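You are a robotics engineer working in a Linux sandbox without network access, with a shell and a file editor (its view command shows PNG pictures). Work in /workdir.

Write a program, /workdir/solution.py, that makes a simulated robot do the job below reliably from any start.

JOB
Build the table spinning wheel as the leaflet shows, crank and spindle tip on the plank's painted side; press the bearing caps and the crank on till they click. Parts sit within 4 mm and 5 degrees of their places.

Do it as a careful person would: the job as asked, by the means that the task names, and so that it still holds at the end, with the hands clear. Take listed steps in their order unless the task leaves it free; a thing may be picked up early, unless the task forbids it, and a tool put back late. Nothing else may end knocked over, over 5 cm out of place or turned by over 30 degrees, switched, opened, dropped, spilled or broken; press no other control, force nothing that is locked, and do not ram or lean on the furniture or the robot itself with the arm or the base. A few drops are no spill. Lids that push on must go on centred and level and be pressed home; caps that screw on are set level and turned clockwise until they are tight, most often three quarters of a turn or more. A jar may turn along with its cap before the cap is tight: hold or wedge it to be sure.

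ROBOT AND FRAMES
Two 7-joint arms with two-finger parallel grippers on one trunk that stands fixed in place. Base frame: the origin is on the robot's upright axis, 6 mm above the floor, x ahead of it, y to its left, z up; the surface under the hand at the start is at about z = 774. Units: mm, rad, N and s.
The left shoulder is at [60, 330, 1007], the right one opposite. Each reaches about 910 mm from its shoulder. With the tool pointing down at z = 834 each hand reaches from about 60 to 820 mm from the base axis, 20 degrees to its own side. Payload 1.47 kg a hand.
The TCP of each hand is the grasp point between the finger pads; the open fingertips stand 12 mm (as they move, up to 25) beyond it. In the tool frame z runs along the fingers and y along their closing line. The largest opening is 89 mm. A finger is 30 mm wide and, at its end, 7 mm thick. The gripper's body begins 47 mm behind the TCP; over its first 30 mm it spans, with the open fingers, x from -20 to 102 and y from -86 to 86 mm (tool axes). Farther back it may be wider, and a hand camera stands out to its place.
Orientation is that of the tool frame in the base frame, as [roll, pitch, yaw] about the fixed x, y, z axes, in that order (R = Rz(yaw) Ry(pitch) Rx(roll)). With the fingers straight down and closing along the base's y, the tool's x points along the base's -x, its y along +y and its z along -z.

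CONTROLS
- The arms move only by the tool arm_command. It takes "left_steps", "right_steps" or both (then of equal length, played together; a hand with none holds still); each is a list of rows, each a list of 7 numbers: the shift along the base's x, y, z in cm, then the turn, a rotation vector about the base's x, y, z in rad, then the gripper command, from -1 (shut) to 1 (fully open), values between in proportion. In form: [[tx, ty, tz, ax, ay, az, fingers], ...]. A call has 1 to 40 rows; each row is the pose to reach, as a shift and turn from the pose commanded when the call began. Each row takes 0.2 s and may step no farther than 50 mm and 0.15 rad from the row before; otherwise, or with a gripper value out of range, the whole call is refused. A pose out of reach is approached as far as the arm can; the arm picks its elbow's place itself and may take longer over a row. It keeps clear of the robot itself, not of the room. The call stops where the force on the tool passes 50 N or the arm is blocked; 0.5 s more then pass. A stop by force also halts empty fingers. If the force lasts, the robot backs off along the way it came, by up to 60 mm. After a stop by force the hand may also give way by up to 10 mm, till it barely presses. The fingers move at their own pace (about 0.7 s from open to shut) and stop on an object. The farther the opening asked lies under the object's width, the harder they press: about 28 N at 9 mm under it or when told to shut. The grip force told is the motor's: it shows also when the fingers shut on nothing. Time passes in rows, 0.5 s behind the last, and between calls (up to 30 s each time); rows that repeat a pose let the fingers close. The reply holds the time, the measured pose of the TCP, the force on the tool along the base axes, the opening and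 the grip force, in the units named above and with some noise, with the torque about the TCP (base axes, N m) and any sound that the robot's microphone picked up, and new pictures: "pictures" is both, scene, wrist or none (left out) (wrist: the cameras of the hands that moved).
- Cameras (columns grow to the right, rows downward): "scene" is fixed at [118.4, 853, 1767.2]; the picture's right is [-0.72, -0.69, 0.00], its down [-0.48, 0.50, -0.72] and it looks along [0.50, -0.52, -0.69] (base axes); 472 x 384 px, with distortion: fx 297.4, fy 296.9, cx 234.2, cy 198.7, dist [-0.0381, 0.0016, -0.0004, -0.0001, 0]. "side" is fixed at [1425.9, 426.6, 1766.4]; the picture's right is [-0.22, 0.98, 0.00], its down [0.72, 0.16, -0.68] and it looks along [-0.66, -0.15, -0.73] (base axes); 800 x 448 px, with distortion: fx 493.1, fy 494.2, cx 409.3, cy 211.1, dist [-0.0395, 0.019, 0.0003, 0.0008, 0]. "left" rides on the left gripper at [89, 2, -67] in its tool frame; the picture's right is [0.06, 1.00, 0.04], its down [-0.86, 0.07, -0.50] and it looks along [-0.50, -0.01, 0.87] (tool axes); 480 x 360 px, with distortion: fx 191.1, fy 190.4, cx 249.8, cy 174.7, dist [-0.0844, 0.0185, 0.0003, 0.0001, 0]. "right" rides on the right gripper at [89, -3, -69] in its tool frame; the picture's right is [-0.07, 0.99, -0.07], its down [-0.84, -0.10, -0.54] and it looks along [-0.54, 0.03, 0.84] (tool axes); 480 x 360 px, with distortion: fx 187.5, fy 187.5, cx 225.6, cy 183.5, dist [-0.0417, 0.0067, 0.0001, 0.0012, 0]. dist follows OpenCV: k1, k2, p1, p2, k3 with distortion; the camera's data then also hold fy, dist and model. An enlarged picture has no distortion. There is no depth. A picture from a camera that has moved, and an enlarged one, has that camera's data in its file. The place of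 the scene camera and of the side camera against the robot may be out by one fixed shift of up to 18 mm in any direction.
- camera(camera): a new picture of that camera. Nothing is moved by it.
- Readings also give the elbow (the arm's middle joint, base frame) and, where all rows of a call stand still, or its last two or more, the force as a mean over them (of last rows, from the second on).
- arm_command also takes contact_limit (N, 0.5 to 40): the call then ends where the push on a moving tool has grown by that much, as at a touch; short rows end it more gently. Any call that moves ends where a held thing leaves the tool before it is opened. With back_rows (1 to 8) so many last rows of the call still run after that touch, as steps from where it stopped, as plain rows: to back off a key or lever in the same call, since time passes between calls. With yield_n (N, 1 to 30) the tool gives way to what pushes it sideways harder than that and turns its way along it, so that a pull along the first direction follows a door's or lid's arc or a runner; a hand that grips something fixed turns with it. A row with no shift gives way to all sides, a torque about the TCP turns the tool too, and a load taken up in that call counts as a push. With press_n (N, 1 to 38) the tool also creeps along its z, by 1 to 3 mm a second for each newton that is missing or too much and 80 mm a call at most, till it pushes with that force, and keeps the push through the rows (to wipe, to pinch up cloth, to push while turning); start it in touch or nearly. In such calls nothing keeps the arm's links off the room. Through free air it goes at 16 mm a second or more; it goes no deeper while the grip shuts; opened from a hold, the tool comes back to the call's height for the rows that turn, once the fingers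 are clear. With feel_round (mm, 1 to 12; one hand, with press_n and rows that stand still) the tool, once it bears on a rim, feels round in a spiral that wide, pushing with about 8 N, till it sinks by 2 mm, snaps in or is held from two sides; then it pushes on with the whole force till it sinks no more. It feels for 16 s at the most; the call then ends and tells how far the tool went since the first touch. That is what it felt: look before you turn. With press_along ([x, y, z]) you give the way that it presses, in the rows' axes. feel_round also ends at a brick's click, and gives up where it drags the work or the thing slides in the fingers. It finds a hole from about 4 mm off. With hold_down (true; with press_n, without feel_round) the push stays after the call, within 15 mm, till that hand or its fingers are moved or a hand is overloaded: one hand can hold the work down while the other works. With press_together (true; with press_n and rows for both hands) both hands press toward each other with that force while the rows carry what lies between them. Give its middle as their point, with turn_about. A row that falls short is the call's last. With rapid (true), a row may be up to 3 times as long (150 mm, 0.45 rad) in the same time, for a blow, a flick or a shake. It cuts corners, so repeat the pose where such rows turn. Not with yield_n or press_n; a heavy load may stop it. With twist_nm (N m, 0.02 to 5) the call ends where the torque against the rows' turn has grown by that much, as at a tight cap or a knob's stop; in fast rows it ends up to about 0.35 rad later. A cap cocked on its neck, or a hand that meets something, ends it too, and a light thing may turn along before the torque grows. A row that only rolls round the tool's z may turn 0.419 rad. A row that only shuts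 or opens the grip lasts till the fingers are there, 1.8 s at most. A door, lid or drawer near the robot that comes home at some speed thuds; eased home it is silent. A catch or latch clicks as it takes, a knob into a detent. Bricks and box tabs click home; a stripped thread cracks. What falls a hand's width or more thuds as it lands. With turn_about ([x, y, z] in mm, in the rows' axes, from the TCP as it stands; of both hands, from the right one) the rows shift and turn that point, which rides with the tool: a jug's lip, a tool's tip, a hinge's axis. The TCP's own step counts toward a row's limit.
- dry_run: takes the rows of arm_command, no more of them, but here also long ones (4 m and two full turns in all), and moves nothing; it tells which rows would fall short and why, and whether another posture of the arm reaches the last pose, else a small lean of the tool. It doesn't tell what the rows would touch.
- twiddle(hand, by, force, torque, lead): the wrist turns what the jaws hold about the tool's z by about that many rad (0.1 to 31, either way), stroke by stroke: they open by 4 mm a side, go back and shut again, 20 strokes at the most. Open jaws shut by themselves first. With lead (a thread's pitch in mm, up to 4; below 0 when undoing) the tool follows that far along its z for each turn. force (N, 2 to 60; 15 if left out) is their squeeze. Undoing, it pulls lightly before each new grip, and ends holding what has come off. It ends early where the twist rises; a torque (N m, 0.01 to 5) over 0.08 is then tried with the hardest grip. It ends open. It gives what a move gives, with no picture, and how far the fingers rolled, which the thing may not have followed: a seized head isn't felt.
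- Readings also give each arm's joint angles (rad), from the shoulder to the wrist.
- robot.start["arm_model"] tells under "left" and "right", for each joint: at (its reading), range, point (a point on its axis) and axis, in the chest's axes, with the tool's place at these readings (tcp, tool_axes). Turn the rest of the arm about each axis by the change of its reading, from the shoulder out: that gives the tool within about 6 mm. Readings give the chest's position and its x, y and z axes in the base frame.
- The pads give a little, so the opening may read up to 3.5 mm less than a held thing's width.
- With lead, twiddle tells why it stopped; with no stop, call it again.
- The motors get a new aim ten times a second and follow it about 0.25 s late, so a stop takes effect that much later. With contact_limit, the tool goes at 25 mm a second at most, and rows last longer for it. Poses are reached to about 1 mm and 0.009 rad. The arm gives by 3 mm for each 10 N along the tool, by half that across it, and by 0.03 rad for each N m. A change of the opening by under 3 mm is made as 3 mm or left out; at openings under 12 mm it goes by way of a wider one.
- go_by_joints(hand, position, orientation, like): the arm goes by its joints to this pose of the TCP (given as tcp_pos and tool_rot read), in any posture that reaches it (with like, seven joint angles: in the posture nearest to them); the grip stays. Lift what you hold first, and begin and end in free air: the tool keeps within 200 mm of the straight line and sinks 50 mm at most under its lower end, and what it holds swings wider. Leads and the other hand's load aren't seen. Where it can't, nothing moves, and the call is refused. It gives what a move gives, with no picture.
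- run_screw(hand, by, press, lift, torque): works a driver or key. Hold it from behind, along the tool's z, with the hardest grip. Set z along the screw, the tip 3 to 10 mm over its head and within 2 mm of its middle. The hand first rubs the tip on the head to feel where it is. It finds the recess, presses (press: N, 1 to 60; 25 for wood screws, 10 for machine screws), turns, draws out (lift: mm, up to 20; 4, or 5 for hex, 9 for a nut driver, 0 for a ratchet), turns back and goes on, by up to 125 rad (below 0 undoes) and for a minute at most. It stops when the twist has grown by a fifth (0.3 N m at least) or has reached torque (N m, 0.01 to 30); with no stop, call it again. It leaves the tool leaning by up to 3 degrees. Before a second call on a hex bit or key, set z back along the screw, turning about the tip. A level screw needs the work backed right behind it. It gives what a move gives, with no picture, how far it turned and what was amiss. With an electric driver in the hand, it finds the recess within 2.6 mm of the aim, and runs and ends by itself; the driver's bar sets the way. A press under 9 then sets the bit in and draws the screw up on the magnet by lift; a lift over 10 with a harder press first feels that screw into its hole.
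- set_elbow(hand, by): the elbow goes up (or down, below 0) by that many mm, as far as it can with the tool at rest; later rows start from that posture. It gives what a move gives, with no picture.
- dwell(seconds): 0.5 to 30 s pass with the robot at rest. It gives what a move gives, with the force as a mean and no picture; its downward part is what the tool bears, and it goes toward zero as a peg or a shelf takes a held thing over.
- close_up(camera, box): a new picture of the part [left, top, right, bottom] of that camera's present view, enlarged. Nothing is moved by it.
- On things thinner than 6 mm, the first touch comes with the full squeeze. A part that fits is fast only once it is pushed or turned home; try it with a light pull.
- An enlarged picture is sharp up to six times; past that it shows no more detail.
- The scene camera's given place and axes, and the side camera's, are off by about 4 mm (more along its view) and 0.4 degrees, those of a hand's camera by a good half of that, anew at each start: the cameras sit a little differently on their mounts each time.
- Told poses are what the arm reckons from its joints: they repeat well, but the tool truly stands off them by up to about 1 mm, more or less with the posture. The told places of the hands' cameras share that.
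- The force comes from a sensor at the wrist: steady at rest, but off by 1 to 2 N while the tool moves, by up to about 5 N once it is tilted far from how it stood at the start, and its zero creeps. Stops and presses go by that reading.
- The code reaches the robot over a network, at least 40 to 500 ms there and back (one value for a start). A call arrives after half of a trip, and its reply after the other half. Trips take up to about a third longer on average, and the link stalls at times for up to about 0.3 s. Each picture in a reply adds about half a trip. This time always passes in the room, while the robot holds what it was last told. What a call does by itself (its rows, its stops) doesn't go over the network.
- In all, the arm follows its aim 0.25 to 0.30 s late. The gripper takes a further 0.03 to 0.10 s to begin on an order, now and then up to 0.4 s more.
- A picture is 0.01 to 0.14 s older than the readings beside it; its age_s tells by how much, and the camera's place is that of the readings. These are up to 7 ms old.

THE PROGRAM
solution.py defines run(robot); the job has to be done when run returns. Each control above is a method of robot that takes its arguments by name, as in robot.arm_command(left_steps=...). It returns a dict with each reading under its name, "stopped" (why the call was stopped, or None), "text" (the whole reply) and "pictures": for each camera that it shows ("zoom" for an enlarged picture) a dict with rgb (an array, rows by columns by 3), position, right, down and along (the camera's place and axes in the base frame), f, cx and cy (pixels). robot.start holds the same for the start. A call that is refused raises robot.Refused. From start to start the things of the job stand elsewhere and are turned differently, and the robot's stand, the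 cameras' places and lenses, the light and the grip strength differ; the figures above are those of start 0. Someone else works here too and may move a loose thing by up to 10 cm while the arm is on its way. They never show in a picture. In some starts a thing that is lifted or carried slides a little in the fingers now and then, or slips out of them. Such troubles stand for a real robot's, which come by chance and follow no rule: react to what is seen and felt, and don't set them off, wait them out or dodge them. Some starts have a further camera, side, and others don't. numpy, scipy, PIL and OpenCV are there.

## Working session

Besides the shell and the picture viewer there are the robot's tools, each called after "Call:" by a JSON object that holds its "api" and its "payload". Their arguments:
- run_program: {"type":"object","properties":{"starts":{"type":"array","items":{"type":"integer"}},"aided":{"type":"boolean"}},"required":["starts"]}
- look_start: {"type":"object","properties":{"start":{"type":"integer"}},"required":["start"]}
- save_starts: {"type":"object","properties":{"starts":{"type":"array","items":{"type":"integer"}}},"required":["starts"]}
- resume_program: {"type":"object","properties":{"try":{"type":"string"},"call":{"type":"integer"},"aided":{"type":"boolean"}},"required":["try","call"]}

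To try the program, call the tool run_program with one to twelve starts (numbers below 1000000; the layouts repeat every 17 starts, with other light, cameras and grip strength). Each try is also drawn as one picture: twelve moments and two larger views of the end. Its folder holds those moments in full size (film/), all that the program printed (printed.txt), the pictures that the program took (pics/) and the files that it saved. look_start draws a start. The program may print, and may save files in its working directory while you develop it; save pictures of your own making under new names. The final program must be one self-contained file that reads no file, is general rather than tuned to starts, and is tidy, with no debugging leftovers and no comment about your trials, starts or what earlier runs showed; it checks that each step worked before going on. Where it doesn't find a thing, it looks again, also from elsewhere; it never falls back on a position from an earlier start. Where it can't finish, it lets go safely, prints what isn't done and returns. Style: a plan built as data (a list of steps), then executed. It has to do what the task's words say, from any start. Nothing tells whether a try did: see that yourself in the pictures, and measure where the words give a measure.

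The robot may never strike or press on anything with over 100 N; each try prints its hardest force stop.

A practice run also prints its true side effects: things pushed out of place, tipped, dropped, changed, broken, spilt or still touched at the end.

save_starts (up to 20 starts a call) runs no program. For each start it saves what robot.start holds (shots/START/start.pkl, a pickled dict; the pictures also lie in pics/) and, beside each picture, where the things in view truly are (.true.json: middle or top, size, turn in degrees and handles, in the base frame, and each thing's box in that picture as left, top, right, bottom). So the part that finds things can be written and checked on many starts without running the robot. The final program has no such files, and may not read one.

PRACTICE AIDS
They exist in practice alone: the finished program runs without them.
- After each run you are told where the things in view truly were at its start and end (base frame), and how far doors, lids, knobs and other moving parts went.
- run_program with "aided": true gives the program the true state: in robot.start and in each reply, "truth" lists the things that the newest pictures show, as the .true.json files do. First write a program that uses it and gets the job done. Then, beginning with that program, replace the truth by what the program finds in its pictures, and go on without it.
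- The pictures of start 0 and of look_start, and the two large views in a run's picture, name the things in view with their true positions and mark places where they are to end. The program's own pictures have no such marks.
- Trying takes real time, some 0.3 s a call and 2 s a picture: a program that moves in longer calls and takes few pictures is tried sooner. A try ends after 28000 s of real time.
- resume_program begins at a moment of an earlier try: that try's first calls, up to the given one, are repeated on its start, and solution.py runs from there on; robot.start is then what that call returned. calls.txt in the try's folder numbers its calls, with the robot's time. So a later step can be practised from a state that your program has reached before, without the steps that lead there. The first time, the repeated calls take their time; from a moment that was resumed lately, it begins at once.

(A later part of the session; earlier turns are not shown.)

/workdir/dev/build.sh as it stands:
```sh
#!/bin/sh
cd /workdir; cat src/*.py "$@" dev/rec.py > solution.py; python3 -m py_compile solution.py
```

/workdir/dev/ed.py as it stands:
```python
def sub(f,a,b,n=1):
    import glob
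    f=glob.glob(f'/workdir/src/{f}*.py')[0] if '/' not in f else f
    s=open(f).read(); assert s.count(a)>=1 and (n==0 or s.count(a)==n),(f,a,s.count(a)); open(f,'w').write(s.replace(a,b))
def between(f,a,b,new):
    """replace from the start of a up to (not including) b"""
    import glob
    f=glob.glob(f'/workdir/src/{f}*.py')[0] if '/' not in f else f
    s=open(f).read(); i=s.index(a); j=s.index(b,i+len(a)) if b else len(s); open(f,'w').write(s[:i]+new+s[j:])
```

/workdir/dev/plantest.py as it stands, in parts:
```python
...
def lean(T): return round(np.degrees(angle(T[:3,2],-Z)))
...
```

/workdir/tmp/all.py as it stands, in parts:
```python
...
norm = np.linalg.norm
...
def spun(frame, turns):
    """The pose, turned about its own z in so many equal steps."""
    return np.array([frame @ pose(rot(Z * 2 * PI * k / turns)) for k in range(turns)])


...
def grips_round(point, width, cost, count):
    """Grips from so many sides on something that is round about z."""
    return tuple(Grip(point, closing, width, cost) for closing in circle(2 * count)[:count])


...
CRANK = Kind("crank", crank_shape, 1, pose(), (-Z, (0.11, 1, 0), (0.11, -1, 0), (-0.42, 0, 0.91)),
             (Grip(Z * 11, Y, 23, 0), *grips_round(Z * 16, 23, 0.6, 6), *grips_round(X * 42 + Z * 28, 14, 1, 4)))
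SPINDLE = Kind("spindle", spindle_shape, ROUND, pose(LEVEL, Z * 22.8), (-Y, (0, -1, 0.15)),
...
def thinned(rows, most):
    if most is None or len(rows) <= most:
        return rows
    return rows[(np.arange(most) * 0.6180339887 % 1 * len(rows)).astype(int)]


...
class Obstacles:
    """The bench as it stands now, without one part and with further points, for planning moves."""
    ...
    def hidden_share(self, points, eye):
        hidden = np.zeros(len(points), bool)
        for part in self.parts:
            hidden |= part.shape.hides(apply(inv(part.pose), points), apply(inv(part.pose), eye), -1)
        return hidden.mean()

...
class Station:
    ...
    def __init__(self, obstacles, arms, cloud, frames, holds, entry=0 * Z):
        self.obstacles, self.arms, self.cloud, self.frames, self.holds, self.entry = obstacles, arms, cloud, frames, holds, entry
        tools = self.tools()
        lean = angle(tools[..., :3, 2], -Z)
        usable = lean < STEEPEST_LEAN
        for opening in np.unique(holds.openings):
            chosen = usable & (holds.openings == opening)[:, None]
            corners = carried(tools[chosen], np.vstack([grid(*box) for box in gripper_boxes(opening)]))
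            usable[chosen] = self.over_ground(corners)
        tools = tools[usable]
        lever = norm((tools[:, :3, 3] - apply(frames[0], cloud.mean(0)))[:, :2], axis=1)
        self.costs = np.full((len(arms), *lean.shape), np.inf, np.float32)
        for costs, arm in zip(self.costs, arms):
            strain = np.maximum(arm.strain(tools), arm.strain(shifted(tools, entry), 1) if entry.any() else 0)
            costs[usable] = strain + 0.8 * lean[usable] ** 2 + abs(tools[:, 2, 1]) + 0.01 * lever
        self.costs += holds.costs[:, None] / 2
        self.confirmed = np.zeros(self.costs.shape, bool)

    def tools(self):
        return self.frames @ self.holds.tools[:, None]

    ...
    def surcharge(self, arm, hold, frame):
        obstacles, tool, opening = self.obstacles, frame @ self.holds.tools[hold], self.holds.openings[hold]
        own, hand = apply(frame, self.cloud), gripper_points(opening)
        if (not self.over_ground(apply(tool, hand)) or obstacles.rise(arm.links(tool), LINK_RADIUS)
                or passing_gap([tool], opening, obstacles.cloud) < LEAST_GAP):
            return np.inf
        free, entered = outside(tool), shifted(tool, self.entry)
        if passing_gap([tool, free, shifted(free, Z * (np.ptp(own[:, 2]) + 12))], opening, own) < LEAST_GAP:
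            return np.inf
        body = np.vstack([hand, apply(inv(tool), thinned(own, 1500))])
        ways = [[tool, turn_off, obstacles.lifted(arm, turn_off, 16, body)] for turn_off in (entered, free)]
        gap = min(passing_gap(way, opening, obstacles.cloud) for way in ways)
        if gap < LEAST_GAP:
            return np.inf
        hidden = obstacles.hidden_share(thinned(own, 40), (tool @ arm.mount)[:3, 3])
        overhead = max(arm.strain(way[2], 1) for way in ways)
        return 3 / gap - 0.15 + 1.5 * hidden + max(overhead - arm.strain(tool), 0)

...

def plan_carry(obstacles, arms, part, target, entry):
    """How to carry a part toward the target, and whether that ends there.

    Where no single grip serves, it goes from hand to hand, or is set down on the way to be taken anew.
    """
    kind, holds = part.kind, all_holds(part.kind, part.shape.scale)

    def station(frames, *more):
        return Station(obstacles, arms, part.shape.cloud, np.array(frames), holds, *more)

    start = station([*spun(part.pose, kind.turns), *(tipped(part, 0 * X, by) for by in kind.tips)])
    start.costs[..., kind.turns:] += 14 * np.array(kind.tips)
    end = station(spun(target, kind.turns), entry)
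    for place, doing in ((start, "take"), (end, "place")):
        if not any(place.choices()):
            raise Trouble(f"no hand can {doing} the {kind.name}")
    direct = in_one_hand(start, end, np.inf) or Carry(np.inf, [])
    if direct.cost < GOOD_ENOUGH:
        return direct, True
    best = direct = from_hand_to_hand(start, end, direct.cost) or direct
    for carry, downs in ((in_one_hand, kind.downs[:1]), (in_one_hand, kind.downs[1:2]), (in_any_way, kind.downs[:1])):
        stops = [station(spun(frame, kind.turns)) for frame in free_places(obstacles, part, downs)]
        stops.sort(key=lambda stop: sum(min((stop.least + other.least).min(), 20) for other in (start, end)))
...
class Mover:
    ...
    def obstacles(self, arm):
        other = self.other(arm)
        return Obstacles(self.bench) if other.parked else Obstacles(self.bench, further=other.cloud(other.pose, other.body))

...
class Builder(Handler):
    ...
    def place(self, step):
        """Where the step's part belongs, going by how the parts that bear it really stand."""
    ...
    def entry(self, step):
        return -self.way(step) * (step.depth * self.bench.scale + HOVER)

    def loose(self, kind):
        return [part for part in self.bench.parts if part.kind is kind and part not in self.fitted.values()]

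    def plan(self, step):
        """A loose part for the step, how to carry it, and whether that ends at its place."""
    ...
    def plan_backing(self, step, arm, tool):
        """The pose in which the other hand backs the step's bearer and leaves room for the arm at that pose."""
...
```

```bash
cd /workdir && cat src/k_*.py src/l_*.py src/m_*.py 
```

```text
# ---------------------------------------------------------------------------- looking round

CALIBRATION_VIEWS = (340, -2.1, 0), (330, -0.8, -0.6), (520, 0, 0), (330, 0.8, 0.3), (340, 2.1, -0.3)
PLANK_AREAS = (560, 30), (600, 150), (600, -120), (470, 0), (700, 0)
BOARD_AREAS = (640, 340), (640, 220), (640, 460), (520, 340), (740, 340)
SURE, LIKELY = 0.75, 0.36
DEPTH_NOISE = 2.5
STANDING = 8, 8, 0.02, 0.001, 0.001, 0.2
STORED = 8, 8, 0.3, 0.002, 0.002, 0.2
SEATED = 1, 1, 0.5, 0.02, 0.02, 0.05
OFFERED = 0.5, 0.5, 0.5, 0.02, 0.02, 0.02
HELD = 1, 1, 0.3, 0.01, 0.01, 0.04


class Scout(Mover):
    """Finds the things with the hand cameras and keeps the bench up to date."""

    def sight(self, arm, points, subject=None, margin=10.0):
        """An enlarged picture of the points, and what may hide the subject in it."""
        view = arm.look(points, margin)
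        blockers = [(thing.shape, thing.pose) for thing in self.bench.parts + self.bench.supports if thing is not subject]
        for hand in self.arms:
            blockers.append((gripper_shape(round(hand.opening)), hand.pose))
            if hand.load and hand.load.part is not subject:
                blockers.append((hand.load.part.shape, hand.pose @ hand.load.offset))
        return view, blockers

    def look_down_on(self, arm, centre, distance, aside=0.0):
        way = Z + rot(Z * aside) @ unit((arm.shoulder - centre) * [1, 1, 0]) * (0.55 if aside else 0.15)
        self.go_to_see(arm, centre, distance, lambda tools, eyes: 5 * angle(eyes - centre, way)
                       + 0.4 * abs(arm.posture(tools).roll))

    def survey(self):
        self.calibrate()
        looks = [self.find_board(arm) for arm in self.arms[::-1]]
        self.take_stock(looks)
        self.bench.surveyed = True

    def spot_plank(self, arm):
        for x, y in PLANK_AREAS:
            centre = np.array([x, y, self.bench.table + PLANK_SIZE[2]])
            self.look_down_on(arm, centre, 470)
            found = spot_plank(arm.look(centre, 300), centre, self.bench.scale)
            if found is not None:
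                return found
        raise Trouble("the plank was not found")

    def sight_plank(self, arm, shape, rough):
        """Fits the plank's sockets in the arm's present view, from a pose that may be 20 mm off."""
        sockets = apply(rough, SOCKETS * shape.scale)
        views = [arm.look(group, 32) for group in (sockets[:2], sockets[2:])]
        shifts = grid(np.arange(-20, 21), np.arange(-20, 21), [0])
        starts = [shifted(rough, unit(rough[:3, 3] - views[0].eye) * depth) for depth in range(-28, 29, 4)]
        scores = np.array([sum(view.likeness(shape, start, shifts, 1.5, []) for view in views) for start in starts])
        start, shift = np.unravel_index(scores.argmax(), scores.shape)
        hand = [(gripper_shape(round(arm.opening)), arm.pose)]
        result = fit(shape, shifted(starts[start], shifts[shift]), [(view, hand) for view in views],
                     (10, 10, 10, 0.02, 0.02, 0.05), pivot=0 * Z, reaches=(4, 3, 2, 1, 0.7, 0.7))
        if result.support > SURE:
            return Sighting(arm, views[0].told, inv(views[0].pose) @ result.pose, shape.scale, result.information)
        return None

    def feel_plank(self, arm, plank):
        """The height of the plank's top, by a light touch of the fingertips."""
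        tools = np.array([plank @ pose(rot(Z * turn) @ DOWN, (x, 0, fingertip(18) + 10))
                          for turn in (0, PI) for x in (-40, 0, 100)])
        arm.asked_opening = 18
        self.travel(arm, tools[arm.strain(shifted(tools, Z * 200)).argmin()])
        if not arm.nudge(-Z * 18, pace=1.5, contact_limit=3)["stopped"]:
            raise Trouble("the plank is not where it was seen")
        height = arm.pose[2, 3] - fingertip(arm.opening)
        self.withdraw(arm)
        arm.asked_opening = FULL_OPENING
        return height

    def calibrate(self):
        """Measures the plank, and on it how the cameras truly sit on the hands."""
        bench, sightings = self.bench, []
        for arm in self.arms:
            plank = self.spot_plank(arm)
            for distance, roll, lean in CALIBRATION_VIEWS:
                self.go_to_see(arm, plank[:3, 3], distance, lambda tools, eyes: 2 * abs(tools[:, 2, 0] + lean)
                               + 2 * abs(arm.posture(tools).roll - roll))
                seen = self.sight_plank(arm, plank_shape(bench.scale), plank)
                if seen:
                    sightings.append(seen)
                    plank, bench.scale, seats, worst = calibrate(sightings, self.arms)
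                    arm.correction = seats[arm]
            if sum(seen.arm is arm for seen in sightings) < 4 or worst > 8:
                raise Trouble("the views of the plank do not agree")
        plank, bench.scale, seats, _ = calibrate(sightings, self.arms, [self.feel_plank(arm, plank)])
        for arm in self.arms:
            arm.correction = seats[arm]
        bench.plank = Thing(plank_shape(bench.scale), plank)
        bench.table = plank[2, 3] - PLANK_SIZE[2] * bench.scale

    def find_board(self, arm):
        """Finds the parts board on the arm's side; returns the spots on it and two sights of them."""
        shape = board_shape(self.bench.scale)
        for x, y in BOARD_AREAS:
            centre = np.array([x, y * arm.side, self.bench.table + BOARD_SIZE[2] * shape.scale])
            self.look_down_on(arm, centre, 470)
            sights = [self.sight(arm, centre, margin=270)]
            spots = grid(np.arange(-150, 150, 5), np.arange(-200, 200, 5), [0]) + centre
            fits = [fit(shape, start, sights, STANDING, reaches=(8, 6, 4, 2, 1.5))
                    for start in search(shape, 2, [pose()], spots, sights, 5)]
            best = max(fits, key=lambda result: result.support * min(1, result.seen / 120))
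            if best.support > 0.5:
                break
        else:
            raise Trouble(f"no parts board was found on the {arm.name}")
        board, sights = Thing(shape, best.pose), []
        self.bench.boards.append(board)
        for aside in (-1.1, 1.1):
            self.look_down_on(arm, board.middle, 400, aside * arm.side)
            sights.append(self.sight(arm, np.vstack([board.corners, board.middle + Z * 170])))
        spots = apply(board.pose, grid(*[np.arange(-half, half, 2.5) for half in shape.corners.max(0)[:2]], [0]))
        arm.balance = white_balance(sights[0][0], spots)
        for view, _ in sights:
            view.balance = arm.balance
        return spots, sights

    def take_stock(self, looks):
        """Finds the parts on the boards, the large ones first since they may hide others."""
        bench = self.bench
        for kind in sorted((step.kind for step in PLAN), key=lambda kind: -kind.shape(1).radius):
            part, score = max((self.best_match(kind, [scaled(kind.stored, bench.scale)], *look, STORED) for look in looks),
                              key=lambda match: match[1])
            if score < LIKELY:
                continue
            bench.parts.append(part)
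            foot = pose(rot(Z * heading(part.pose)), [*part.pose[:2, 3], bench.boards[0].pose[2, 3]])
            if kind.cradle:
                bench.cradles.append(Thing(cradle_shape(bench.scale, *kind.cradle), foot))
            if kind.stored[2, 3] < 0:
                bench.holes.append(foot[:3, 3])
            for _, sights in looks:
                for _, blockers in sights:
                    blockers.append((part.shape, part.pose))

    def best_match(self, kind, rests, spots, sights, slack):
        """The likeliest further part of this kind on the spots, and its agreement with the pictures."""
        shape = kind.shape(self.bench.scale)
        for part in self.bench.parts:
            spots = spots[norm((spots - part.middle)[:, :2], axis=1) > 15]
        fits = [fit(shape, start, sights, slack, reaches=(4, 3, 2, 1.2, 1))
                for start in search(shape, kind.turns, rests, spots, sights, 2.5)]
        return max(((Thing(shape, result.pose, kind), agreement(shape, result, sights)) for result in fits),
                   key=lambda match: match[1], default=(None, 0))

    def update(self, arm, thing, slack, points=None, **options):
        """Looks at a thing from where the arm is and corrects its pose; whether it was seen there."""
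        sights = [self.sight(arm, thing.corners if points is None else points, thing)]
        frame, score = refit(thing.shape, thing.pose, sights, slack, **options)
        if score > LIKELY:
            thing.pose = frame
        return score > LIKELY

    def update_load(self, arm):
        """Sees how the part sits in the fingers; the first look, before it is lifted, is the yardstick."""
        load, tool = arm.load, arm.pose
        ray = tool[:3, :3] @ unit(Z * 8 - arm.mount[:3, 3])
        load.part.pose = before = shifted(tool @ load.offset, ray * (load.bias or 0))
        pivot = apply(inv(load.offset), Z * 8)
        if not self.update(arm, load.part, HELD, axes=tool[:3, [2, 0, 1]], pivot=pivot):
            return False
        farther = apply(load.part.pose - before, pivot) @ ray
        if load.bias is None:
            load.bias, farther = farther, 0
        load.offset = inv(tool) @ shifted(load.part.pose, -ray * (load.bias + farther * (abs(farther) < DEPTH_NOISE)))
        return True

    def update_plank(self, arm, near):
        """Corrects the plank's pose by its sockets round that point."""
        plank = self.bench.plank
        pivot = apply(inv(plank.pose), near) * [1, 1, 0]
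        sockets = SOCKETS * self.bench.scale
        nearest = sockets[np.argsort(norm(sockets - pivot, axis=1))[:2]]
        points = apply(plank.pose, np.vstack([spot + circle(4) * 14 for spot in (pivot, *nearest)]))
        if not self.update(arm, plank, (8, 8, 0.02, 1e-4, 1e-4, 0.01), points, pivot=pivot):
            raise Trouble("the plank has moved")


# ---------------------------------------------------------------------------- handling parts

HOVER = 12
STUCK_PULL, HARDEST_PUSH = 3.2, 40.0


class Handler(Scout):
    """Takes parts, passes them on, lets go of them and presses on them."""

    def clasp(self, part, leg, tool):
        """Brings the open fingers round the part and shuts them."""
        arm = leg.arm
        self.creep(arm, tool)
        arm.grip(0)
        if abs(arm.opening + 2 * part.kind.play - leg.opening) > 5:
            arm.grip(leg.opening)
            raise Trouble(f"the fingers missed the {part.kind.name}")
        arm.load = Load(part, inv(arm.pose) @ tool @ inv(leg.hold), arm.opening)
        arm.way_back = []

    def pick(self, part, leg):
        arm, planned = leg.arm, leg.start @ leg.hold
        hold = inv(part.pose) @ planned
        arm.asked_opening = FULL_OPENING
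        self.travel(arm, Obstacles(self.bench).lifted(arm, outside(planned), 12))
        if not self.update(arm, part, STANDING):
            self.lose(part)
            raise Trouble(f"the {part.kind.name} is not where it was")
        tool = part.pose @ hold
        if norm((tool - planned)[:3, 3]) > 5 or norm(motion(planned, tool)[3:]) > 0.1:
            raise Trouble(f"the {part.kind.name} has moved")
        arm.grip(leg.opening)
        arm.settle(self.obstacles(arm).lifted(arm, outside(tool), 12))
        if outside(tool) is not tool:
            self.creep(arm, outside(tool))
            arm.way_back = [arm.pose]
        self.clasp(part, leg, tool)
        self.bench.parts.remove(part)
        self.update_load(arm)
        self.lift(arm)

    def lift(self, arm):
        """Lifts the load off its place; one that sticks in its hole is rocked till it comes."""
        part, unloaded, start = arm.load.part, arm.force[2], arm.pose[2, 3]
        rocked = 0
        while arm.pose[2, 3] < start + 20:
            pull = unloaded - arm.force[2]
            if pull < STUCK_PULL:
                arm.nudge(Z * (4 if rocked or arm.pose[2, 3] < start + 5 else 8), pace=4)
                continue
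            if rocked > 30:
                arm.nudge(-Z * 8, pace=2, contact_limit=pull)
                self.release(arm)
                raise Trouble(f"the {part.kind.name} is stuck")
            tool, frame = arm.pose, arm.pose @ arm.load.offset
            axis, foot = frame[:3, 0] if rocked % 4 == 3 else frame[:3, 1], apply(frame, Z * 6)
            arm.command([motion(tool, turned(tool, rot(axis * 0.065 * side), foot)) for side in (1, 1, -1, -1) * 3 + (0,)])
            rocked += 1

    def hand_over(self, give, take):
        giver, taker, part = give.arm, take.arm, give.arm.load.part
        self.travel(giver, give.end @ inv(giver.load.offset))
        self.update_load(giver)
        part.pose = giver.pose @ giver.load.offset
        if not hands_pass(part.pose, [give._replace(hold=inv(giver.load.offset)), take], 3):
            raise Trouble(f"the {part.kind.name} has slid in the fingers")
        _, near, aside = parting(taker, part.pose @ take.hold)
        taker.asked_opening = take.opening
        self.cross(taker, aside)
        taker.way_back = [near, aside]
        taker.follow([near], pace=15)
        if not self.update(taker, part, OFFERED):
            raise Trouble(f"the {part.kind.name} was not seen in the {giver.name} hand")
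        self.clasp(part, take, part.pose @ take.hold)
        giver.load = None
        giver.grip(give.opening)
        giver.way_back = parting(giver, giver.pose)[1:]
        self.update_load(taker)
        self.park(giver)

    def lower(self, arm, target, way, depth):
        """Slides the load to the target till it bears; returns by how much it falls short."""
        arm.settle(shifted(target, -way * (depth + 4)) @ inv(arm.load.offset), arm.load.offset[:3, 3])
        arm.nudge(way * (depth + 9), pace=2.5, contact_limit=TOUCH)
        return (target - arm.pose @ arm.load.offset)[:3, 3] @ way

    def release(self, arm):
        load, arm.load = arm.load, None
        load.part.pose = arm.pose @ load.offset
        self.bench.parts.append(load.part)
        arm.grip(load.width + 2 * load.part.kind.play)
        tool = arm.pose
        arm.way_back = [] if outside(tool) is tool else [outside(tool)]
        self.withdraw(arm)
        arm.grip(FULL_OPENING)

    def set_down(self, arm, target):
        part = arm.load.part
        self.travel(arm, shifted(target, Z * HOVER) @ inv(arm.load.offset))
        self.update_load(arm)
        self.lower(arm, target, -Z, 0)
        self.release(arm)
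        part.pose = target

    def put_away(self, arm):
        """Sets the load down on a free spot, so that it can be taken anew."""
        self.withdraw(arm)
        self.update_load(arm)
        self.set_down(arm, plan_rest(Obstacles(self.bench), arm))

    def reach_for(self, arm, tool, way):
        """Brings the shut fingers along the way to that pose."""
        self.withdraw(arm)
        arm.grip(0)
        self.cross(arm, shifted(tool, -way * 8))
        arm.way_back = [arm.pose]
        arm.settle(tool, Z * fingertip(0))

    def press(self, arm, way, backer=None):
        """Pushes ever harder along the way till a click is heard, while the backer holds against it."""
        pushes = {arm: way, backer: -way} if backer else {arm: way}
        anchors = {hand: apply(hand.pose, Z * 20) for hand in pushes}
        sent = {hand: np.zeros(3) for hand in pushes}
        unloaded = arm.force

        def play(shifts, shares):
            steps = {}
            for hand, shift in shifts.items():
                sent[hand] = sent[hand] + shift
                steps.update(hand.steps(np.outer(shares, [*shift, 0, 0, 0])))
            return arm.digest(self.robot.arm_command(**steps))

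        for _ in range(30):
            drifts = {hand: apply(hand.pose, Z * 20) - anchors[hand] for hand in pushes}
            missing = HARDEST_PUSH - (unloaded - arm.force) @ way
            if arm.heard_click or missing < 0 or abs(drifts[arm] @ way) > 12:
                break
            drifts[arm] -= way * (drifts[arm] @ way - (drifts[backer] @ way if backer else 0))
            advance = np.clip(missing / 5, 0.8, 2.5)
            if play({hand: advance * push - 0.6 * drifts[hand] for hand, push in pushes.items()}, [1])["stopped"]:
                return
        play({hand: -shift for hand, shift in sent.items()}, np.arange(1, 9) / 8)


# ---------------------------------------------------------------------------- building

STEPS = {step.name: step for step in PLAN}
TRIES = 8


class Builder(Handler):
    """Carries out the steps of the plan."""

    def __init__(self, robot):
        super().__init__(robot)
        self.fitted, self.clicked = {}, set()

    def drawn_place(self, step):
        return self.bench.plank.pose @ scaled(step.seat, self.bench.scale)

    def place(self, step):
        """Where the step's part belongs, going by how the parts that bear it really stand."""
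        drawn = self.drawn_place(step)
        bearers = [(self.fitted[name], self.drawn_place(STEPS[name])) for name in step.on]
        if len(bearers) == 1:
            return bearers[0][0].pose @ inv(bearers[0][1]) @ drawn
        tops = [apply(part.pose - frame, Z * part.shape.corners[:, 2].max()) for part, frame in bearers]
        return shifted(drawn, np.mean(tops, axis=0) * [1, 1, 0]) if tops else drawn

    def way(self, step):
        return self.place(step)[:3, :3] @ step.seat[:3, :3].T @ step.way

    def entry(self, step):
        return -self.way(step) * (step.depth * self.bench.scale + HOVER)

    def loose(self, kind):
        return [part for part in self.bench.parts if part.kind is kind and part not in self.fitted.values()]

    def plan(self, step):
        """A loose part for the step, how to carry it, and whether that ends at its place."""
        if not self.loose(step.kind):
            self.find(step.kind)
        target = self.place(step)
        parts = sorted(self.loose(step.kind), key=lambda part: norm(part.middle - target[:3, 3]))
        for part in parts:
            try:
                return part, *plan_carry(Obstacles(self.bench, part), self.arms, part, target, self.entry(step))
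            except Trouble:
                if part is parts[-1]:
                    raise

    def plan_press(self, step, arms, obstacles):
        """The arm and the pose of its tool for pressing the step's part home."""
        spot = apply(self.fitted[step.name].pose, Z * step.press_at * self.bench.scale)
        for choice in plan_pushes(obstacles, arms, spot, self.way(step)).choices():
            return choice
        raise Trouble(f"no hand can press on the {step.name}")

    def plan_backing(self, step, arm, tool):
        """The pose in which the other hand backs the step's bearer and leaves room for the arm at that pose."""
        backer, way, bearer = self.other(arm), self.way(step), STEPS[step.on[0]]
        spot, drawn = (apply(frame, Z * step.back_at * self.bench.scale)
                       for frame in (self.fitted[bearer.name].pose, self.drawn_place(bearer)))
        station = plan_pushes(Obstacles(self.bench), [backer], spot + way * (way @ (drawn - spot)), -way)
        apart = cKDTree(arm.spine(tool)).query(backer.spine(station.tools()))[0].min(-1)
        station.costs += np.where(apart > 125, np.maximum(190 - apart, 0) / 40, np.inf)
        hand = gripper_points(60)
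        for _, backing in station.choices():
            obstacles = Obstacles(self.bench, further=backer.cloud(backing, gripper_points(0)))
            above = obstacles.lifted(arm, tool, 16, hand)
            if (not obstacles.rise(arm.links(tool), LINK_RADIUS) and np.isfinite(arm.strain(above, 1))
                    and passing_gap([tool, above], 60, backer.cloud(backing, gripper_points(0))) > 12):
                return backing
        raise Trouble(f"the {backer.name} hand cannot back the {bearer.name}")

    def make_room(self, step, arm, tool):
        """Takes the other hand out of the way, or behind the part that the arm will push on."""
        if step.back_at:
            backing = self.plan_backing(step, arm, tool)
            self.park_both()
            self.reach_for(self.other(arm), backing, -self.way(step))
        else:
            self.park(self.other(arm))

    def insert(self, step, leg, turn):
        """Puts the load in its place, with that turn about its own z."""
        arm, part, depth = leg.arm, leg.arm.load.part, step.depth * self.bench.scale
        self.make_room(step, arm, leg.end @ leg.hold)
        hover = shifted(leg.end @ inv(arm.load.offset), self.entry(step))
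        self.cross(arm, hover)
        if not self.update_load(arm):
            self.withdraw(arm)
            if not self.update_load(arm):
                raise Trouble(f"the {step.name} was not seen in the fingers")
            self.creep(arm, hover)
        if not step.on:
            self.update_plank(arm, leg.end[:3, 3])
        for name in step.on:
            self.update(arm, self.fitted[name], STANDING)
        target, way = self.place(step) @ turn, self.way(step)
        slid = norm(apply(arm.load.offset - inv(leg.hold), part.shape.corners), axis=1).max()
        if slid > 5 and not any(held_station(self.obstacles(arm), arm, [target], self.entry(step)).choices()):
            raise Trouble(f"the {step.name} has slid in the fingers")
        arm.way_back = [shifted(target, self.entry(step)) @ inv(arm.load.offset)]
        shortfall = self.lower(arm, target, way, depth)
        if shortfall > min(5, 0.6 * depth):
            raise Trouble(f"the {step.name} does not go in")
        self.release(arm)
        part.pose = shifted(part.pose, way * shortfall) @ inv(turn)
        self.update(arm, part, SEATED)
        self.fitted[step.name] = part

    def press_home(self, step):
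        backed = step.back_at and not any(arm.parked for arm in self.arms)
        if backed:
            arm, tool = self.plan_press(step, [self.latest], self.obstacles(self.latest))
        else:
            arm, tool = self.plan_press(step, self.arms, Obstacles(self.bench))
            self.make_room(step, arm, tool)
        way = self.way(step)
        self.reach_for(arm, shifted(tool, -way * 3), way)
        self.press(arm, way, self.other(arm) if step.back_at else None)
        self.withdraw(arm)
        arm.grip(FULL_OPENING)
        if step.back_at:
            self.park_both()
        if not arm.heard_click:
            raise Trouble(f"the {step.name} did not click")

    def advance(self, step):
        """Brings the step one move nearer to being done."""
        for arm in self.arms:
            arm.heard_click = False
        if step.name in self.fitted:
            self.press_home(step)
        else:
            part, (_, legs), arrives = self.plan(step)
            turn = inv(self.place(step)) @ legs[-1].end
            self.pick(part, legs[0])
            if len(legs) == 2:
                self.hand_over(*legs)
            if arrives:
                self.insert(step, legs[-1], turn)
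            else:
                self.set_down(legs[-1].arm, legs[-1].end)
        if any(arm.heard_click for arm in self.arms):
            self.clicked.add(step.name)

    def done(self, step):
        return step.name in self.fitted and (step.name in self.clicked or not step.press_at)

    def carry_out(self, step):
        for _ in range(TRIES):
            if self.done(step):
                return
            self.advance(step)


def run(robot):
    builder = Builder(robot)
    builder.survey()
    for step in PLAN:
        if not builder.done(step):
            builder.carry_out(step)
```

```bash
cd /workdir && for f in dev/rec.py dev/plantest.py dev/resume.py dev/lib.py dev/ed.py dev/truth.py dev/upto.py dev/p.sh dev/calls.py dev/see.py dev/mont.py; do echo "### $f"; cat $f; done; ls runs tmp bak
```

```text
### dev/rec.py


# ---- dev recorder
import pickle as _pk, traceback as _tb
LOG=[]; TAG=['']; NOTE=[]; W=[]; FITS=[]
np.set_printoptions(precision=1,suppress=True,linewidth=200)
class Rec:
    def __init__(s,r): s._r=r; s.start=r.start; s.Refused=r.Refused; s.last=dict(r.start)
    def __getattr__(s,n):
        def f(**k):
            try: r=getattr(s._r,n)(**k)
            except s.Refused as e:
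                print('   ##refused',n,e); raise
            s.last.update(r); L=s.last
            LOG.append(dict(n=len(LOG)+1,call=n,args=k,tag=TAG[0],cam=k.get('camera'),text=r['text'],truth=r.get('truth') if r.get('pictures') else None,
                tcp={h:pose(Rotation.from_euler('xyz',L[h+'_tool_rot']).as_matrix(),L[h+'_tcp_pos']) for h in('left','right')},w={h:L[h+'_gripper_width'] for h in('left','right')},q={h:L[h+'_joint angles'] for h in('left','right')}))
            if n not in('close_up','camera'):
                x=[l for l in r['text'].split('\n') if not re.match(r'(left_|right_|chest|clock|(left|right) joints allow|stops so far)',l)]
                h='left' if 'left_steps' in k else 'right'
                if x: print('   #%d'%len(LOG),re.sub(r'[;.] the commanded pose[^|]*','',' | '.join(x))[:300].replace('the force on the tool','F'),L[h+'_ft_force'])
            return r
        return f
def _truth(thing):
    T=[l for l in LOG if l['call']=='close_up'][-1]['truth'] or []
    c=apply(thing.pose,thing.shape.middle);nm=thing.kind.name.split()[-1] if thing.kind else 'plank'
    T=[t for t in T if t['name'].split()[-1]==nm]
    return 'err %s'%min((c-t['centre'] for t in T),key=norm) if T else ''
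def _wrap(cls,name,after=None,before=None):
    old=getattr(cls,name)
    def new(s,*a,**k):
        b=before(s,*a,**k) if before else None
        r=old(s,*a,**k)
        if after: after(s,r,b,*a,**k)
        return r
    setattr(cls,name,new)
_refit=refit
def refit(shape,frame,sights,slack,**k):
    r=_refit(shape,frame,sights,slack,**k);FITS.append(dict(n=len(LOG),start=frame,end=r[0],score=r[1],slack=slack,k=k));return r
def _upd(s,r,b,arm,thing,slack,*a,**k):
    F=FITS[-1];p=k.get('pivot',thing.shape.middle);A=arm.pose[:3,:3] if slack is HELD else np.eye(3);F['name']=thing.kind.name if thing.kind else 'plank';F['state']=_state(s)
    print('  #%d see %s%s %.2f d%s r%s %s'%(len(LOG),'HELD ' if slack is HELD else '',F['name'],F['score'],apply(F['end']-F['start'],p)@A,np.degrees(rotvec(F['end']@inv(F['start'])))@A,_truth(thing)))
def _state(w):
    b=w.bench
    return dict(n=len(LOG),s=b.scale,table=b.table,P=b.plank.pose,boards=[x.pose for x in b.boards],parts=[(p.kind.name,p.pose) for p in b.parts],fix={a.name:a.correction for a in w.arms},
        bal={a.name:a.balance for a in w.arms},holes=b.holes,cradles=[(c.shape.radius>40,c.pose) for c in b.cradles],clicked=set(w.clicked),fitted={k:b.parts.index(p) for k,p in w.fitted.items() if p in b.parts})
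def _step(s,step):
    TAG[0]=step.name;NOTE.append(_state(s));print('== #%d t=%.0f %s'%(len(LOG),s.arms[0].readings['clock'],step.name))
def _done(s,r,b,step):
    if step.name in s.fitted:
        p=s.fitted[step.name];D=inv(s.bench.plank.pose);d=s.drawn_place(step)
        print('  off',(apply(p.pose-d,p.shape.middle))@D[:3,:3].T,np.degrees(rotvec(p.pose@inv(d)))@D[:3,:3].T)
_wrap(Scout,'update',_upd);_wrap(Builder,'carry_out',_done,_step)
_wrap(Scout,'feel_plank',lambda s,r,b,arm,P:print('felt %.1f seen %.1f'%(r,P[2,3])))
_wrap(Handler,'pick',None,lambda s,part,leg:print('  pick',leg.arm.name,'lean',[round(np.degrees(angle((f@leg.hold)[:3,2],-Z))) for f in(leg.start,leg.end)],'open',leg.opening))
_wrap(Handler,'hand_over',None,lambda s,g,t:print('  handover lean',[round(np.degrees(angle((f@t.hold)[:3,2],-Z))) for f in(t.start,t.end)],'open',t.opening))
_wrap(Handler,'press',lambda s,r,b,*a:print('  #%d-%d pressed'%(b,len(LOG))),lambda *a:len(LOG))
_wrap(Handler,'lift',lambda s,r,b,*a:len(LOG)-b>5 and print('  #%d-%d rocked'%(b,len(LOG))),lambda *a:len(LOG))
_wrap(Handler,'lower',lambda s,r,b,arm,*a:print('  #%d short %.1f w %.1f'%(len(LOG),r,arm.opening)))
_wrap(Arm,'unwind',None,lambda s:print('  unwind',s.name,s.reading('joint angles')))
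_run=run
def run(robot):
    try: _run(Rec(robot))
    except Exception: print(_tb.format_exc()[-1000:])
    finally:
        _pk.dump(dict(start={k:v for k,v in robot.start.items()},log=LOG,note=NOTE,fits=FITS),open('log.pkl','wb'))
        print(' '*3000)
### dev/plantest.py
exec(open('dev/lib.py').read())
from truth import things
class Fake: pass
def lean(T): return round(np.degrees(angle(T[:3,2],-Z)))
def trial(st,b):
    r=Fake();r.start=pickle.load(open('shots/0/start.pkl','rb'));w=Builder(r);w.bench=b;o=[];t0=time.time();fail=[]
    for step in PLAN:
        x=''.join(v[:3] for v in step.name.split());cost=0;t1=time.time()
        try:
            for _ in range(4):
                p,carry,last=w.plan(step);cost=max(cost,carry.cost)
                x+=' %.1f'%carry.cost+'>'.join('%s%d(%d,%d)'%(l.arm.name[0].upper(),l.opening,lean(l.start@l.hold),lean(l.end@l.hold)) for l in carry.legs)
                if p.kind is WHEEL: x+='tip%d'%round(np.degrees(angle(p.pose[:3,2],carry.legs[0].start[:3,2])))
                leg=carry.legs[-1];p.pose=leg.end
                if last: break
            p.pose=w.place(step);w.fitted[step.name]=p
            if step.back_at:
                B=w.plan_backing(step,leg.arm,leg.end@leg.hold);x+=' back%d/%d'%(lean(B),np.degrees(angle(B[:3,2],-w.way(step))));cost=9
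            if step.press_at:
                arms=[leg.arm] if step.back_at else w.arms
                a,T=w.plan_press(step,arms,Obstacles(b,None,w.other(leg.arm).cloud(B,gripper_points(0))) if step.back_at else Obstacles(b));x+=' press%s%d/%d'%(a.name[0],lean(T),np.degrees(angle(T[:3,2],w.way(step))))
        except Trouble as e:
            x+=' FAIL(%s)'%e;fail.append(x)
            if step.name not in w.fitted:
                p=w.loose(step.kind)[0];p.pose=w.place(step);w.fitted[step.name]=p
        if 'FAIL' in x or cost>2.6: o.append(x+(' %ds'%(time.time()-t1) if time.time()-t1>8 else ''))
    print(st,'%.0fs'%(time.time()-t0),' | '.join(o),flush=True)
if __name__=='__main__':
    for st in map(int,sys.argv[1:]): trial(st,truebench(things(st)))
### dev/resume.py
# resume.py run call -> tmp/resume.py (replaces survey by the recorded state)
import pickle,sys,base64
D=pickle.load(open(f'/workdir/runs/{sys.argv[1]}/log.pkl','rb'));N=[x for x in D['note'] if x['n']==int(sys.argv[2])][-1]
open('/workdir/tmp/resume.py','w').write('''
def _restore(w):
    import pickle,base64
    N=pickle.loads(base64.b64decode(%r));b=w.bench;s=b.scale=N['s'];b.table=N['table'];b.plank=Thing(plank_shape(s),N['P']);b.surveyed=True
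    K={x.kind.name:x.kind for x in PLAN};b.boards=[Thing(board_shape(s),p) for p in N['boards']];b.parts=[Thing(K[n].shape(s),p,K[n]) for n,p in N['parts']]
    b.holes=N['holes'];b.cradles=[Thing(cradle_shape(s,*(WHEEL if big else SPINDLE).cradle),p) for big,p in N['cradles']]
    for a in w.arms: a.correction=N['fix'][a.name];a.balance=N['bal'][a.name]
    w.clicked=N.get('clicked',set());w.fitted={k:b.parts[i] for k,i in N['fitted'].items()}
Scout.survey=_restore
'''%base64.b64encode(pickle.dumps(N)))
### dev/lib.py
import glob,pickle,sys,time
sys.path.insert(0,'/workdir/dev')
exec(compile(''.join(open(f).read() for f in sorted(glob.glob('/workdir/src/*.py'))),'/workdir/tmp/all.py','exec'))
open('/workdir/tmp/all.py','w').write(''.join(open(f).read() for f in sorted(glob.glob('/workdir/src/*.py'))))
from rect import hcat,vcat,save,rect
np.set_printoptions(precision=2,suppress=True,linewidth=200)
def draw(view,items,blockers=(),k=1.0):
    im=cv2.resize((view.rgb*255).astype('u1'),None,fx=k,fy=k,interpolation=cv2.INTER_CUBIC if k>=1 else cv2.INTER_AREA)
    for sh,T in items:
        for u in (view.project(view.edges(sh,T,blockers)[0])+.5)*k-.5:
            cv2.circle(im,tuple(int(round(x*16)) for x in u),10,(0,255,255),-1,cv2.LINE_AA,4)
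    return im
def yawof(T): return np.degrees(np.arctan2(T[1,0],T[0,0]))
def truepose(t,s):
    n=t['name'];R=rot(Z*np.radians(t['yaw']));c=np.array(t['centre']);f=t['foot_top_z'][0]
    if 'plank' in n: return pose(R,[c[0],c[1],f+26*s])
    if 'board' in n: return pose(R,[c[0],c[1],f+22*s])
    if n=='spoked wheel': return pose(R@rot(X*PI/2),c+R@Y*8.5*s)
    if n=='green spindle': return pose(R@rot(X*PI/2),c+R@Y*23*s)
    if 'crank' in n: return pose(R@rot(-Z*PI/2),np.array([c[0],c[1],f])+R@Y*19*s)
    return pose(R,[c[0],c[1],f])
import json,os
def loadrun(d):
    D=pickle.load(open(d+'/log.pkl','rb'));D['dir']=d
    F=sorted(glob.glob(d+'/pics/*_zoom.png'),key=lambda f:int(os.path.basename(f).split('_')[0]))
    for l,f in zip([l for l in D['log'] if l['call']=='close_up'],F): l['file']=f
    return D
def loadpic(f):
    p={k:np.array(v) for k,v in json.load(open(f[:-4]+'.json')).items()};p['rgb']=cv2.imread(f)[...,::-1].copy();return p
def grippers(l): return [(gripper_shape(l['w'][k]),l['tcp'][k]) for k in l['w']]
KINDS={'tall post':TALL_POST,'short post':SHORT_POST,'spoked wheel':WHEEL,'bearing cap':CAP,'red crank':CRANK,'green spindle':SPINDLE,'distaff':DISTAFF,'dressed wool cone':CONE,'blue yarn bobbin':BOBBIN}
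def truebench(T):
    T=[t for t in T if 'foot_top_z' in t];P=[t for t in T if 'plank' in t['name']][0];s=(P['size'][0]+P['size'][1])/536
    b=Bench();b.scale=s;b.table=P['foot_top_z'][0];b.plank=Thing(plank_shape(s),truepose(P,s));b.surveyed=True
    for t in T:
        if t['name'] in KINDS:
            k=KINDS[t['name']];p=Thing(k.shape(s),truepose(t,s),k);b.parts.append(p)
            base=pose(rot(Z*np.radians(t['yaw'])),[*p.pose[:2,3],b.table+22*s])
            if k.cradle: b.cradles.append(Thing(cradle_shape(s,*k.cradle),base))
            if k is SPINDLE: b.boards.append(Thing(board_shape(s),base@pose(np.eye(3),[-75*s,-72*s,0])))
            if k is WHEEL: b.boards.append(Thing(board_shape(s),base@pose(np.eye(3),[0,-68*s,0])))
            if k.stored[2,3]<0: b.holes.append(base[:3,3])
    return b
BYNAME={k.name:k for k in KINDS.values()}
def viewof(l,fix,bal=np.ones(3)): return View(loadpic(l['file']),fix[l['cam']],bal)
### dev/ed.py
def sub(f,a,b,n=1):
    import glob
    f=glob.glob(f'/workdir/src/{f}*.py')[0] if '/' not in f else f
    s=open(f).read(); assert s.count(a)>=1 and (n==0 or s.count(a)==n),(f,a,s.count(a)); open(f,'w').write(s.replace(a,b))
def between(f,a,b,new):
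    """replace from the start of a up to (not including) b"""
    import glob
    f=glob.glob(f'/workdir/src/{f}*.py')[0] if '/' not in f else f
    s=open(f).read(); i=s.index(a); j=s.index(b,i+len(a)) if b else len(s); open(f,'w').write(s[:i]+new+s[j:])
### dev/truth.py
import json,pickle,glob
def things(s):
    T={}
    for f in glob.glob(f'/workdir/shots/{s}/pics/000_*.true.json'):
        for t in json.load(open(f))['things']: T[(t['name'],tuple(t['centre']))]=t
    return list(T.values())
### dev/upto.py
__name__='x';exec(open('dev/plantest.py').read())
def upto(st,n):
    r=Fake();r.start=pickle.load(open('shots/0/start.pkl','rb'));w=Builder(r);w.bench=truebench(things(st))
    for step in PLAN[:n]:
        p=w.loose(step.kind)[0];p.pose=w.place(step);w.fitted[step.name]=p
    return w
### dev/p.sh
#!/bin/sh
for d in "$@"; do echo "--- $d"; cut -c1-260 /workdir/runs/$d/printed.txt | grep -v '^ *$'; done
### dev/calls.py
import pickle,sys,re
D=pickle.load(open(f'/workdir/runs/{sys.argv[1]}/log.pkl','rb'))
for a in sys.argv[2:]:
  i,j=map(int,(a+'-'+a).split('-')[:2])
  for l in D['log'][i-1:j]:
    if l['call']=='close_up': continue
    for h in('left','right'):
      if h+'_steps' in l['args'] or l['args'].get('hand')==h or l['call']=='dwell':
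        g=lambda k:re.search(k+r': (.*)',l['text']).group(1).replace(', ',' ')
        print(l['n'],h[0],g('clock'),g(h+'_tcp_pos'),'F',g(h+'_ft_force'),'M',g(h+'_moment'),'w',g(h+'_gripper_width'),g(h+'_finger_force'),len(l['args'].get(h+'_steps',[])),{k:v for k,v in l['args'].items() if 'steps' not in k} or '')
### dev/see.py
# see.py run n n n ... : picture of call n with the fitted outline ('n-' = plain)
exec(open('dev/lib.py').read())
D=loadrun('runs/'+sys.argv[1]);ims=[]
for a in sys.argv[2:]:
    n=int(a.rstrip('-'));l=D['log'][n-1];F=[f for f in D['fits'] if f['n']==n and 'state' in f];N=F[0]['state'] if F else [x for x in D['note'] if x['n']<=n or x is D['note'][0]][-1]
    v=viewof(l,N['fix']);items=[((BYNAME[f['name']].shape if f['name'] in BYNAME else plank_shape)(N['s']),f['end']) for f in F]
    im=draw(v,[] if a[-1]=='-' else items,grippers(l));cv2.putText(im,a,(4,16),0,.6,(255,255,0),2);ims.append(im)
save(vcat([hcat(ims[i:i+3]) for i in range(0,len(ims),3)]))
### dev/mont.py
import sys
from PIL import Image, ImageDraw
def mont(files,out,cols=2,scale=1.0):
    ims=[Image.open(f).convert('RGB') for f in files]
    ims=[i.resize((int(i.width*scale),int(i.height*scale)),Image.LANCZOS) for i in ims]
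    w=max(i.width for i in ims);h=max(i.height for i in ims)
    rows=(len(ims)+cols-1)//cols
    M=Image.new('RGB',(w*cols,h*rows))
    d=ImageDraw.Draw(M)
    for k,i in enumerate(ims):
        M.paste(i,((k%cols)*w,(k//cols)*h))
        d.text(((k%cols)*w+2,(k//cols)*h+2),'/'.join(files[k].replace('/pics','').split('/')[-2:]),fill=(0,255,255))
    M.save(out)
if __name__=='__main__':
    mont(sys.argv[4:],sys.argv[1],int(sys.argv[2]),float(sys.argv[3]))
bak:
ctx2

runs:
002_start0
003_start8
005_start0
006_start0
007_start2
008_start13
008_start15
008_start6
009_start13
009_start15
009_start5
010_start5
011_start5
012_start5
013_start5
014_start5
015_start5
016_start5
017_start3

tmp:
a.png
all.py
b.png
c.png
cal2.pkl
e.py
m.py
m2.py
obs.pkl
p1.txt
p2.txt
resume.py
t.py
x.py
```

```bash
cd /workdir && mkdir -p bak/ctx3 && cp src/*.py bak/ctx3/ && cat > tmp/e.py <<'EOF'
exec(open('dev/ed.py').read())
sub('i_','def plan_carry(obstacles, arms, part, target, entry):\n    """How to carry a part toward the target, and whether that ends there.',
 'def plan_carry(obstacles, arms, part, target, entry, placers):\n    """How to carry a part toward the target, where one of the placers leaves it, and whether that ends there.')
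sub('i_','    end = station(spun(target, kind.turns), entry)\n','    end = station(spun(target, kind.turns), entry)\n    end.costs[[arm not in placers for arm in arms]] = np.inf\n')
sub('i_','costs[usable] = strain + 0.8 * lean[usable] ** 2 + abs(tools[:, 2, 1]) + 0.01 * lever','costs[usable] = strain + leaning + abs(tools[:, 2, 1]) + 0.01 * lever')
sub('i_','        self.costs = np.full((len(arms)','        leaning = 0.8 * lean[usable] ** 2 + 2 * np.maximum(lean[usable] - 1, 0)\n        self.costs = np.full((len(arms)')
sub('i_','hidden = obstacles.hidden_share(thinned(own, 40), (tool @ arm.mount)[:3, 3])','hidden = obstacles.hidden_share(thinned(own, 40), (tool @ arm.mount)[:3, 3]) if opening else 0')
sub('c_','*grips_round(X * 42 + Z * 28, 14, 1, 4)','*grips_round(X * 42 + Z * 28, 14, 2.5, 4)')
between('m_','    def plan(self, step):','    def plan_press','''    def plan(self, step):
        """A loose part for the step, how to carry it, and whether that ends at its place."""
        if not self.loose(step.kind):
            self.find(step.kind)
        target, way, troubles = self.place(step), self.way(step), []
        parts = sorted(self.loose(step.kind), key=lambda part: norm(part.middle - target[:3, 3]))
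        arms = sorted(self.arms, key=lambda arm: arm.shoulder @ way)
        for part, placers in itertools.product(parts, [arms[:1], arms[1:]] if step.back_at else [arms]):
            try:
                carry, arrives = plan_carry(Obstacles(self.bench, part), self.arms, part, target, self.entry(step), placers)
                last = carry.legs[-1]
                if arrives and step.back_at:
                    self.plan_backing(step, last.arm, last.end @ last.hold)
                return part, carry, arrives
            except Trouble as trouble:
                troubles.append(trouble)
        raise troubles[0]

''')
EOF
python3 tmp/e.py; export OMP_NUM_THREADS=1 OPENBLAS_NUM_THREADS=1; (python3 dev/plantest.py 0 1 2 3 4 5 6 7 8 > tmp/p1.txt 2>&1 &) ; python3 dev/plantest.py 9 10 11 12 13 14 15 16 > tmp/p2.txt 2>&1; sleep 20; cat tmp/p1.txt tmp/p2.txt
```

```text
0 22s cra 6.2L33(0,0) 3.1R33(30,60) back15/89 pressr0/89
1 19s cra 7.4R31(0,0) 3.8R31(45,52) back6/90 pressr24/90
2 22s reacap 3.3R46(0,0) pressr0/0 | frocap 2.8R46(0,0) pressl0/0 | cra 6.5L32(0,0) 3.3R32(45,45) back2/90 pressr2/90
3 21s whe 3.9L60(31,30)tip9 | cra 7.8R33(15,15) 4.5L33(60,41) back19/75 pressl12/90
4 20s whe 2.6L58(30,30)tip3 | reacap FAIL(no hand can place the bearing cap) | cra 6.2R31(0,0) 3.0L31(30,60) back33/90 pressl3/90
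5 18s cra 6.8R32(0,0) 3.5R32(45,45) back6/90 pressr6/90
6 16s frocap 3.7R23(15,15) pressr0/0 | cra 8.2L32(0,0) 4.5L32(60,41) back0/89 pressl15/89
7 15s cra 3.0L32(45,45) back7/90 pressl7/90
8 13s reacap 2.8R23(0,0) pressr0/0 | frocap 3.1R47(0,0) pressr0/0 | cra 5.7L32(15,77) back6/89 pressl6/89
9 23s cra 12.8R24(15,38)>L33(38,60) back27/74 pressl67/89
10 16s cra 3.9R32(45,52) back4/89 pressr4/89
11 19s reacap 3.7R23(15,15) pressl0/0 | cra 7.9L32(0,0) 4.1R32(60,30) back2/89 pressr13/89
12 32s reacap 6.7R23(15,15) 2.2L48(0,0) pressl0/0 14s | frocap 4.1R23(15,15) pressl0/0 | cra 7.9L24(15,53)>R33(52,0) back4/89 pressr4/89
13 15s cra 3.6R32(30,60) back7/89 pressr7/89
14 18s cra 7.6R23(0,48)>L32(48,0) back41/59 pressl0/90
15 23s reacap 2.7R46(0,0) pressl0/0 | frocap 5.0R46(0,0) 1.7L46(0,0) pressl0/0 | cra 7.0L32(0,0) 3.7L32(45,52) back18/75 pressl18/75
16 16s cra 4.0R33(15,75) back0/89 pressr0/89 | spi 3.2R36(15,33)
```

```bash
cd /workdir && dev/build.sh
```

```text
(no output)
```

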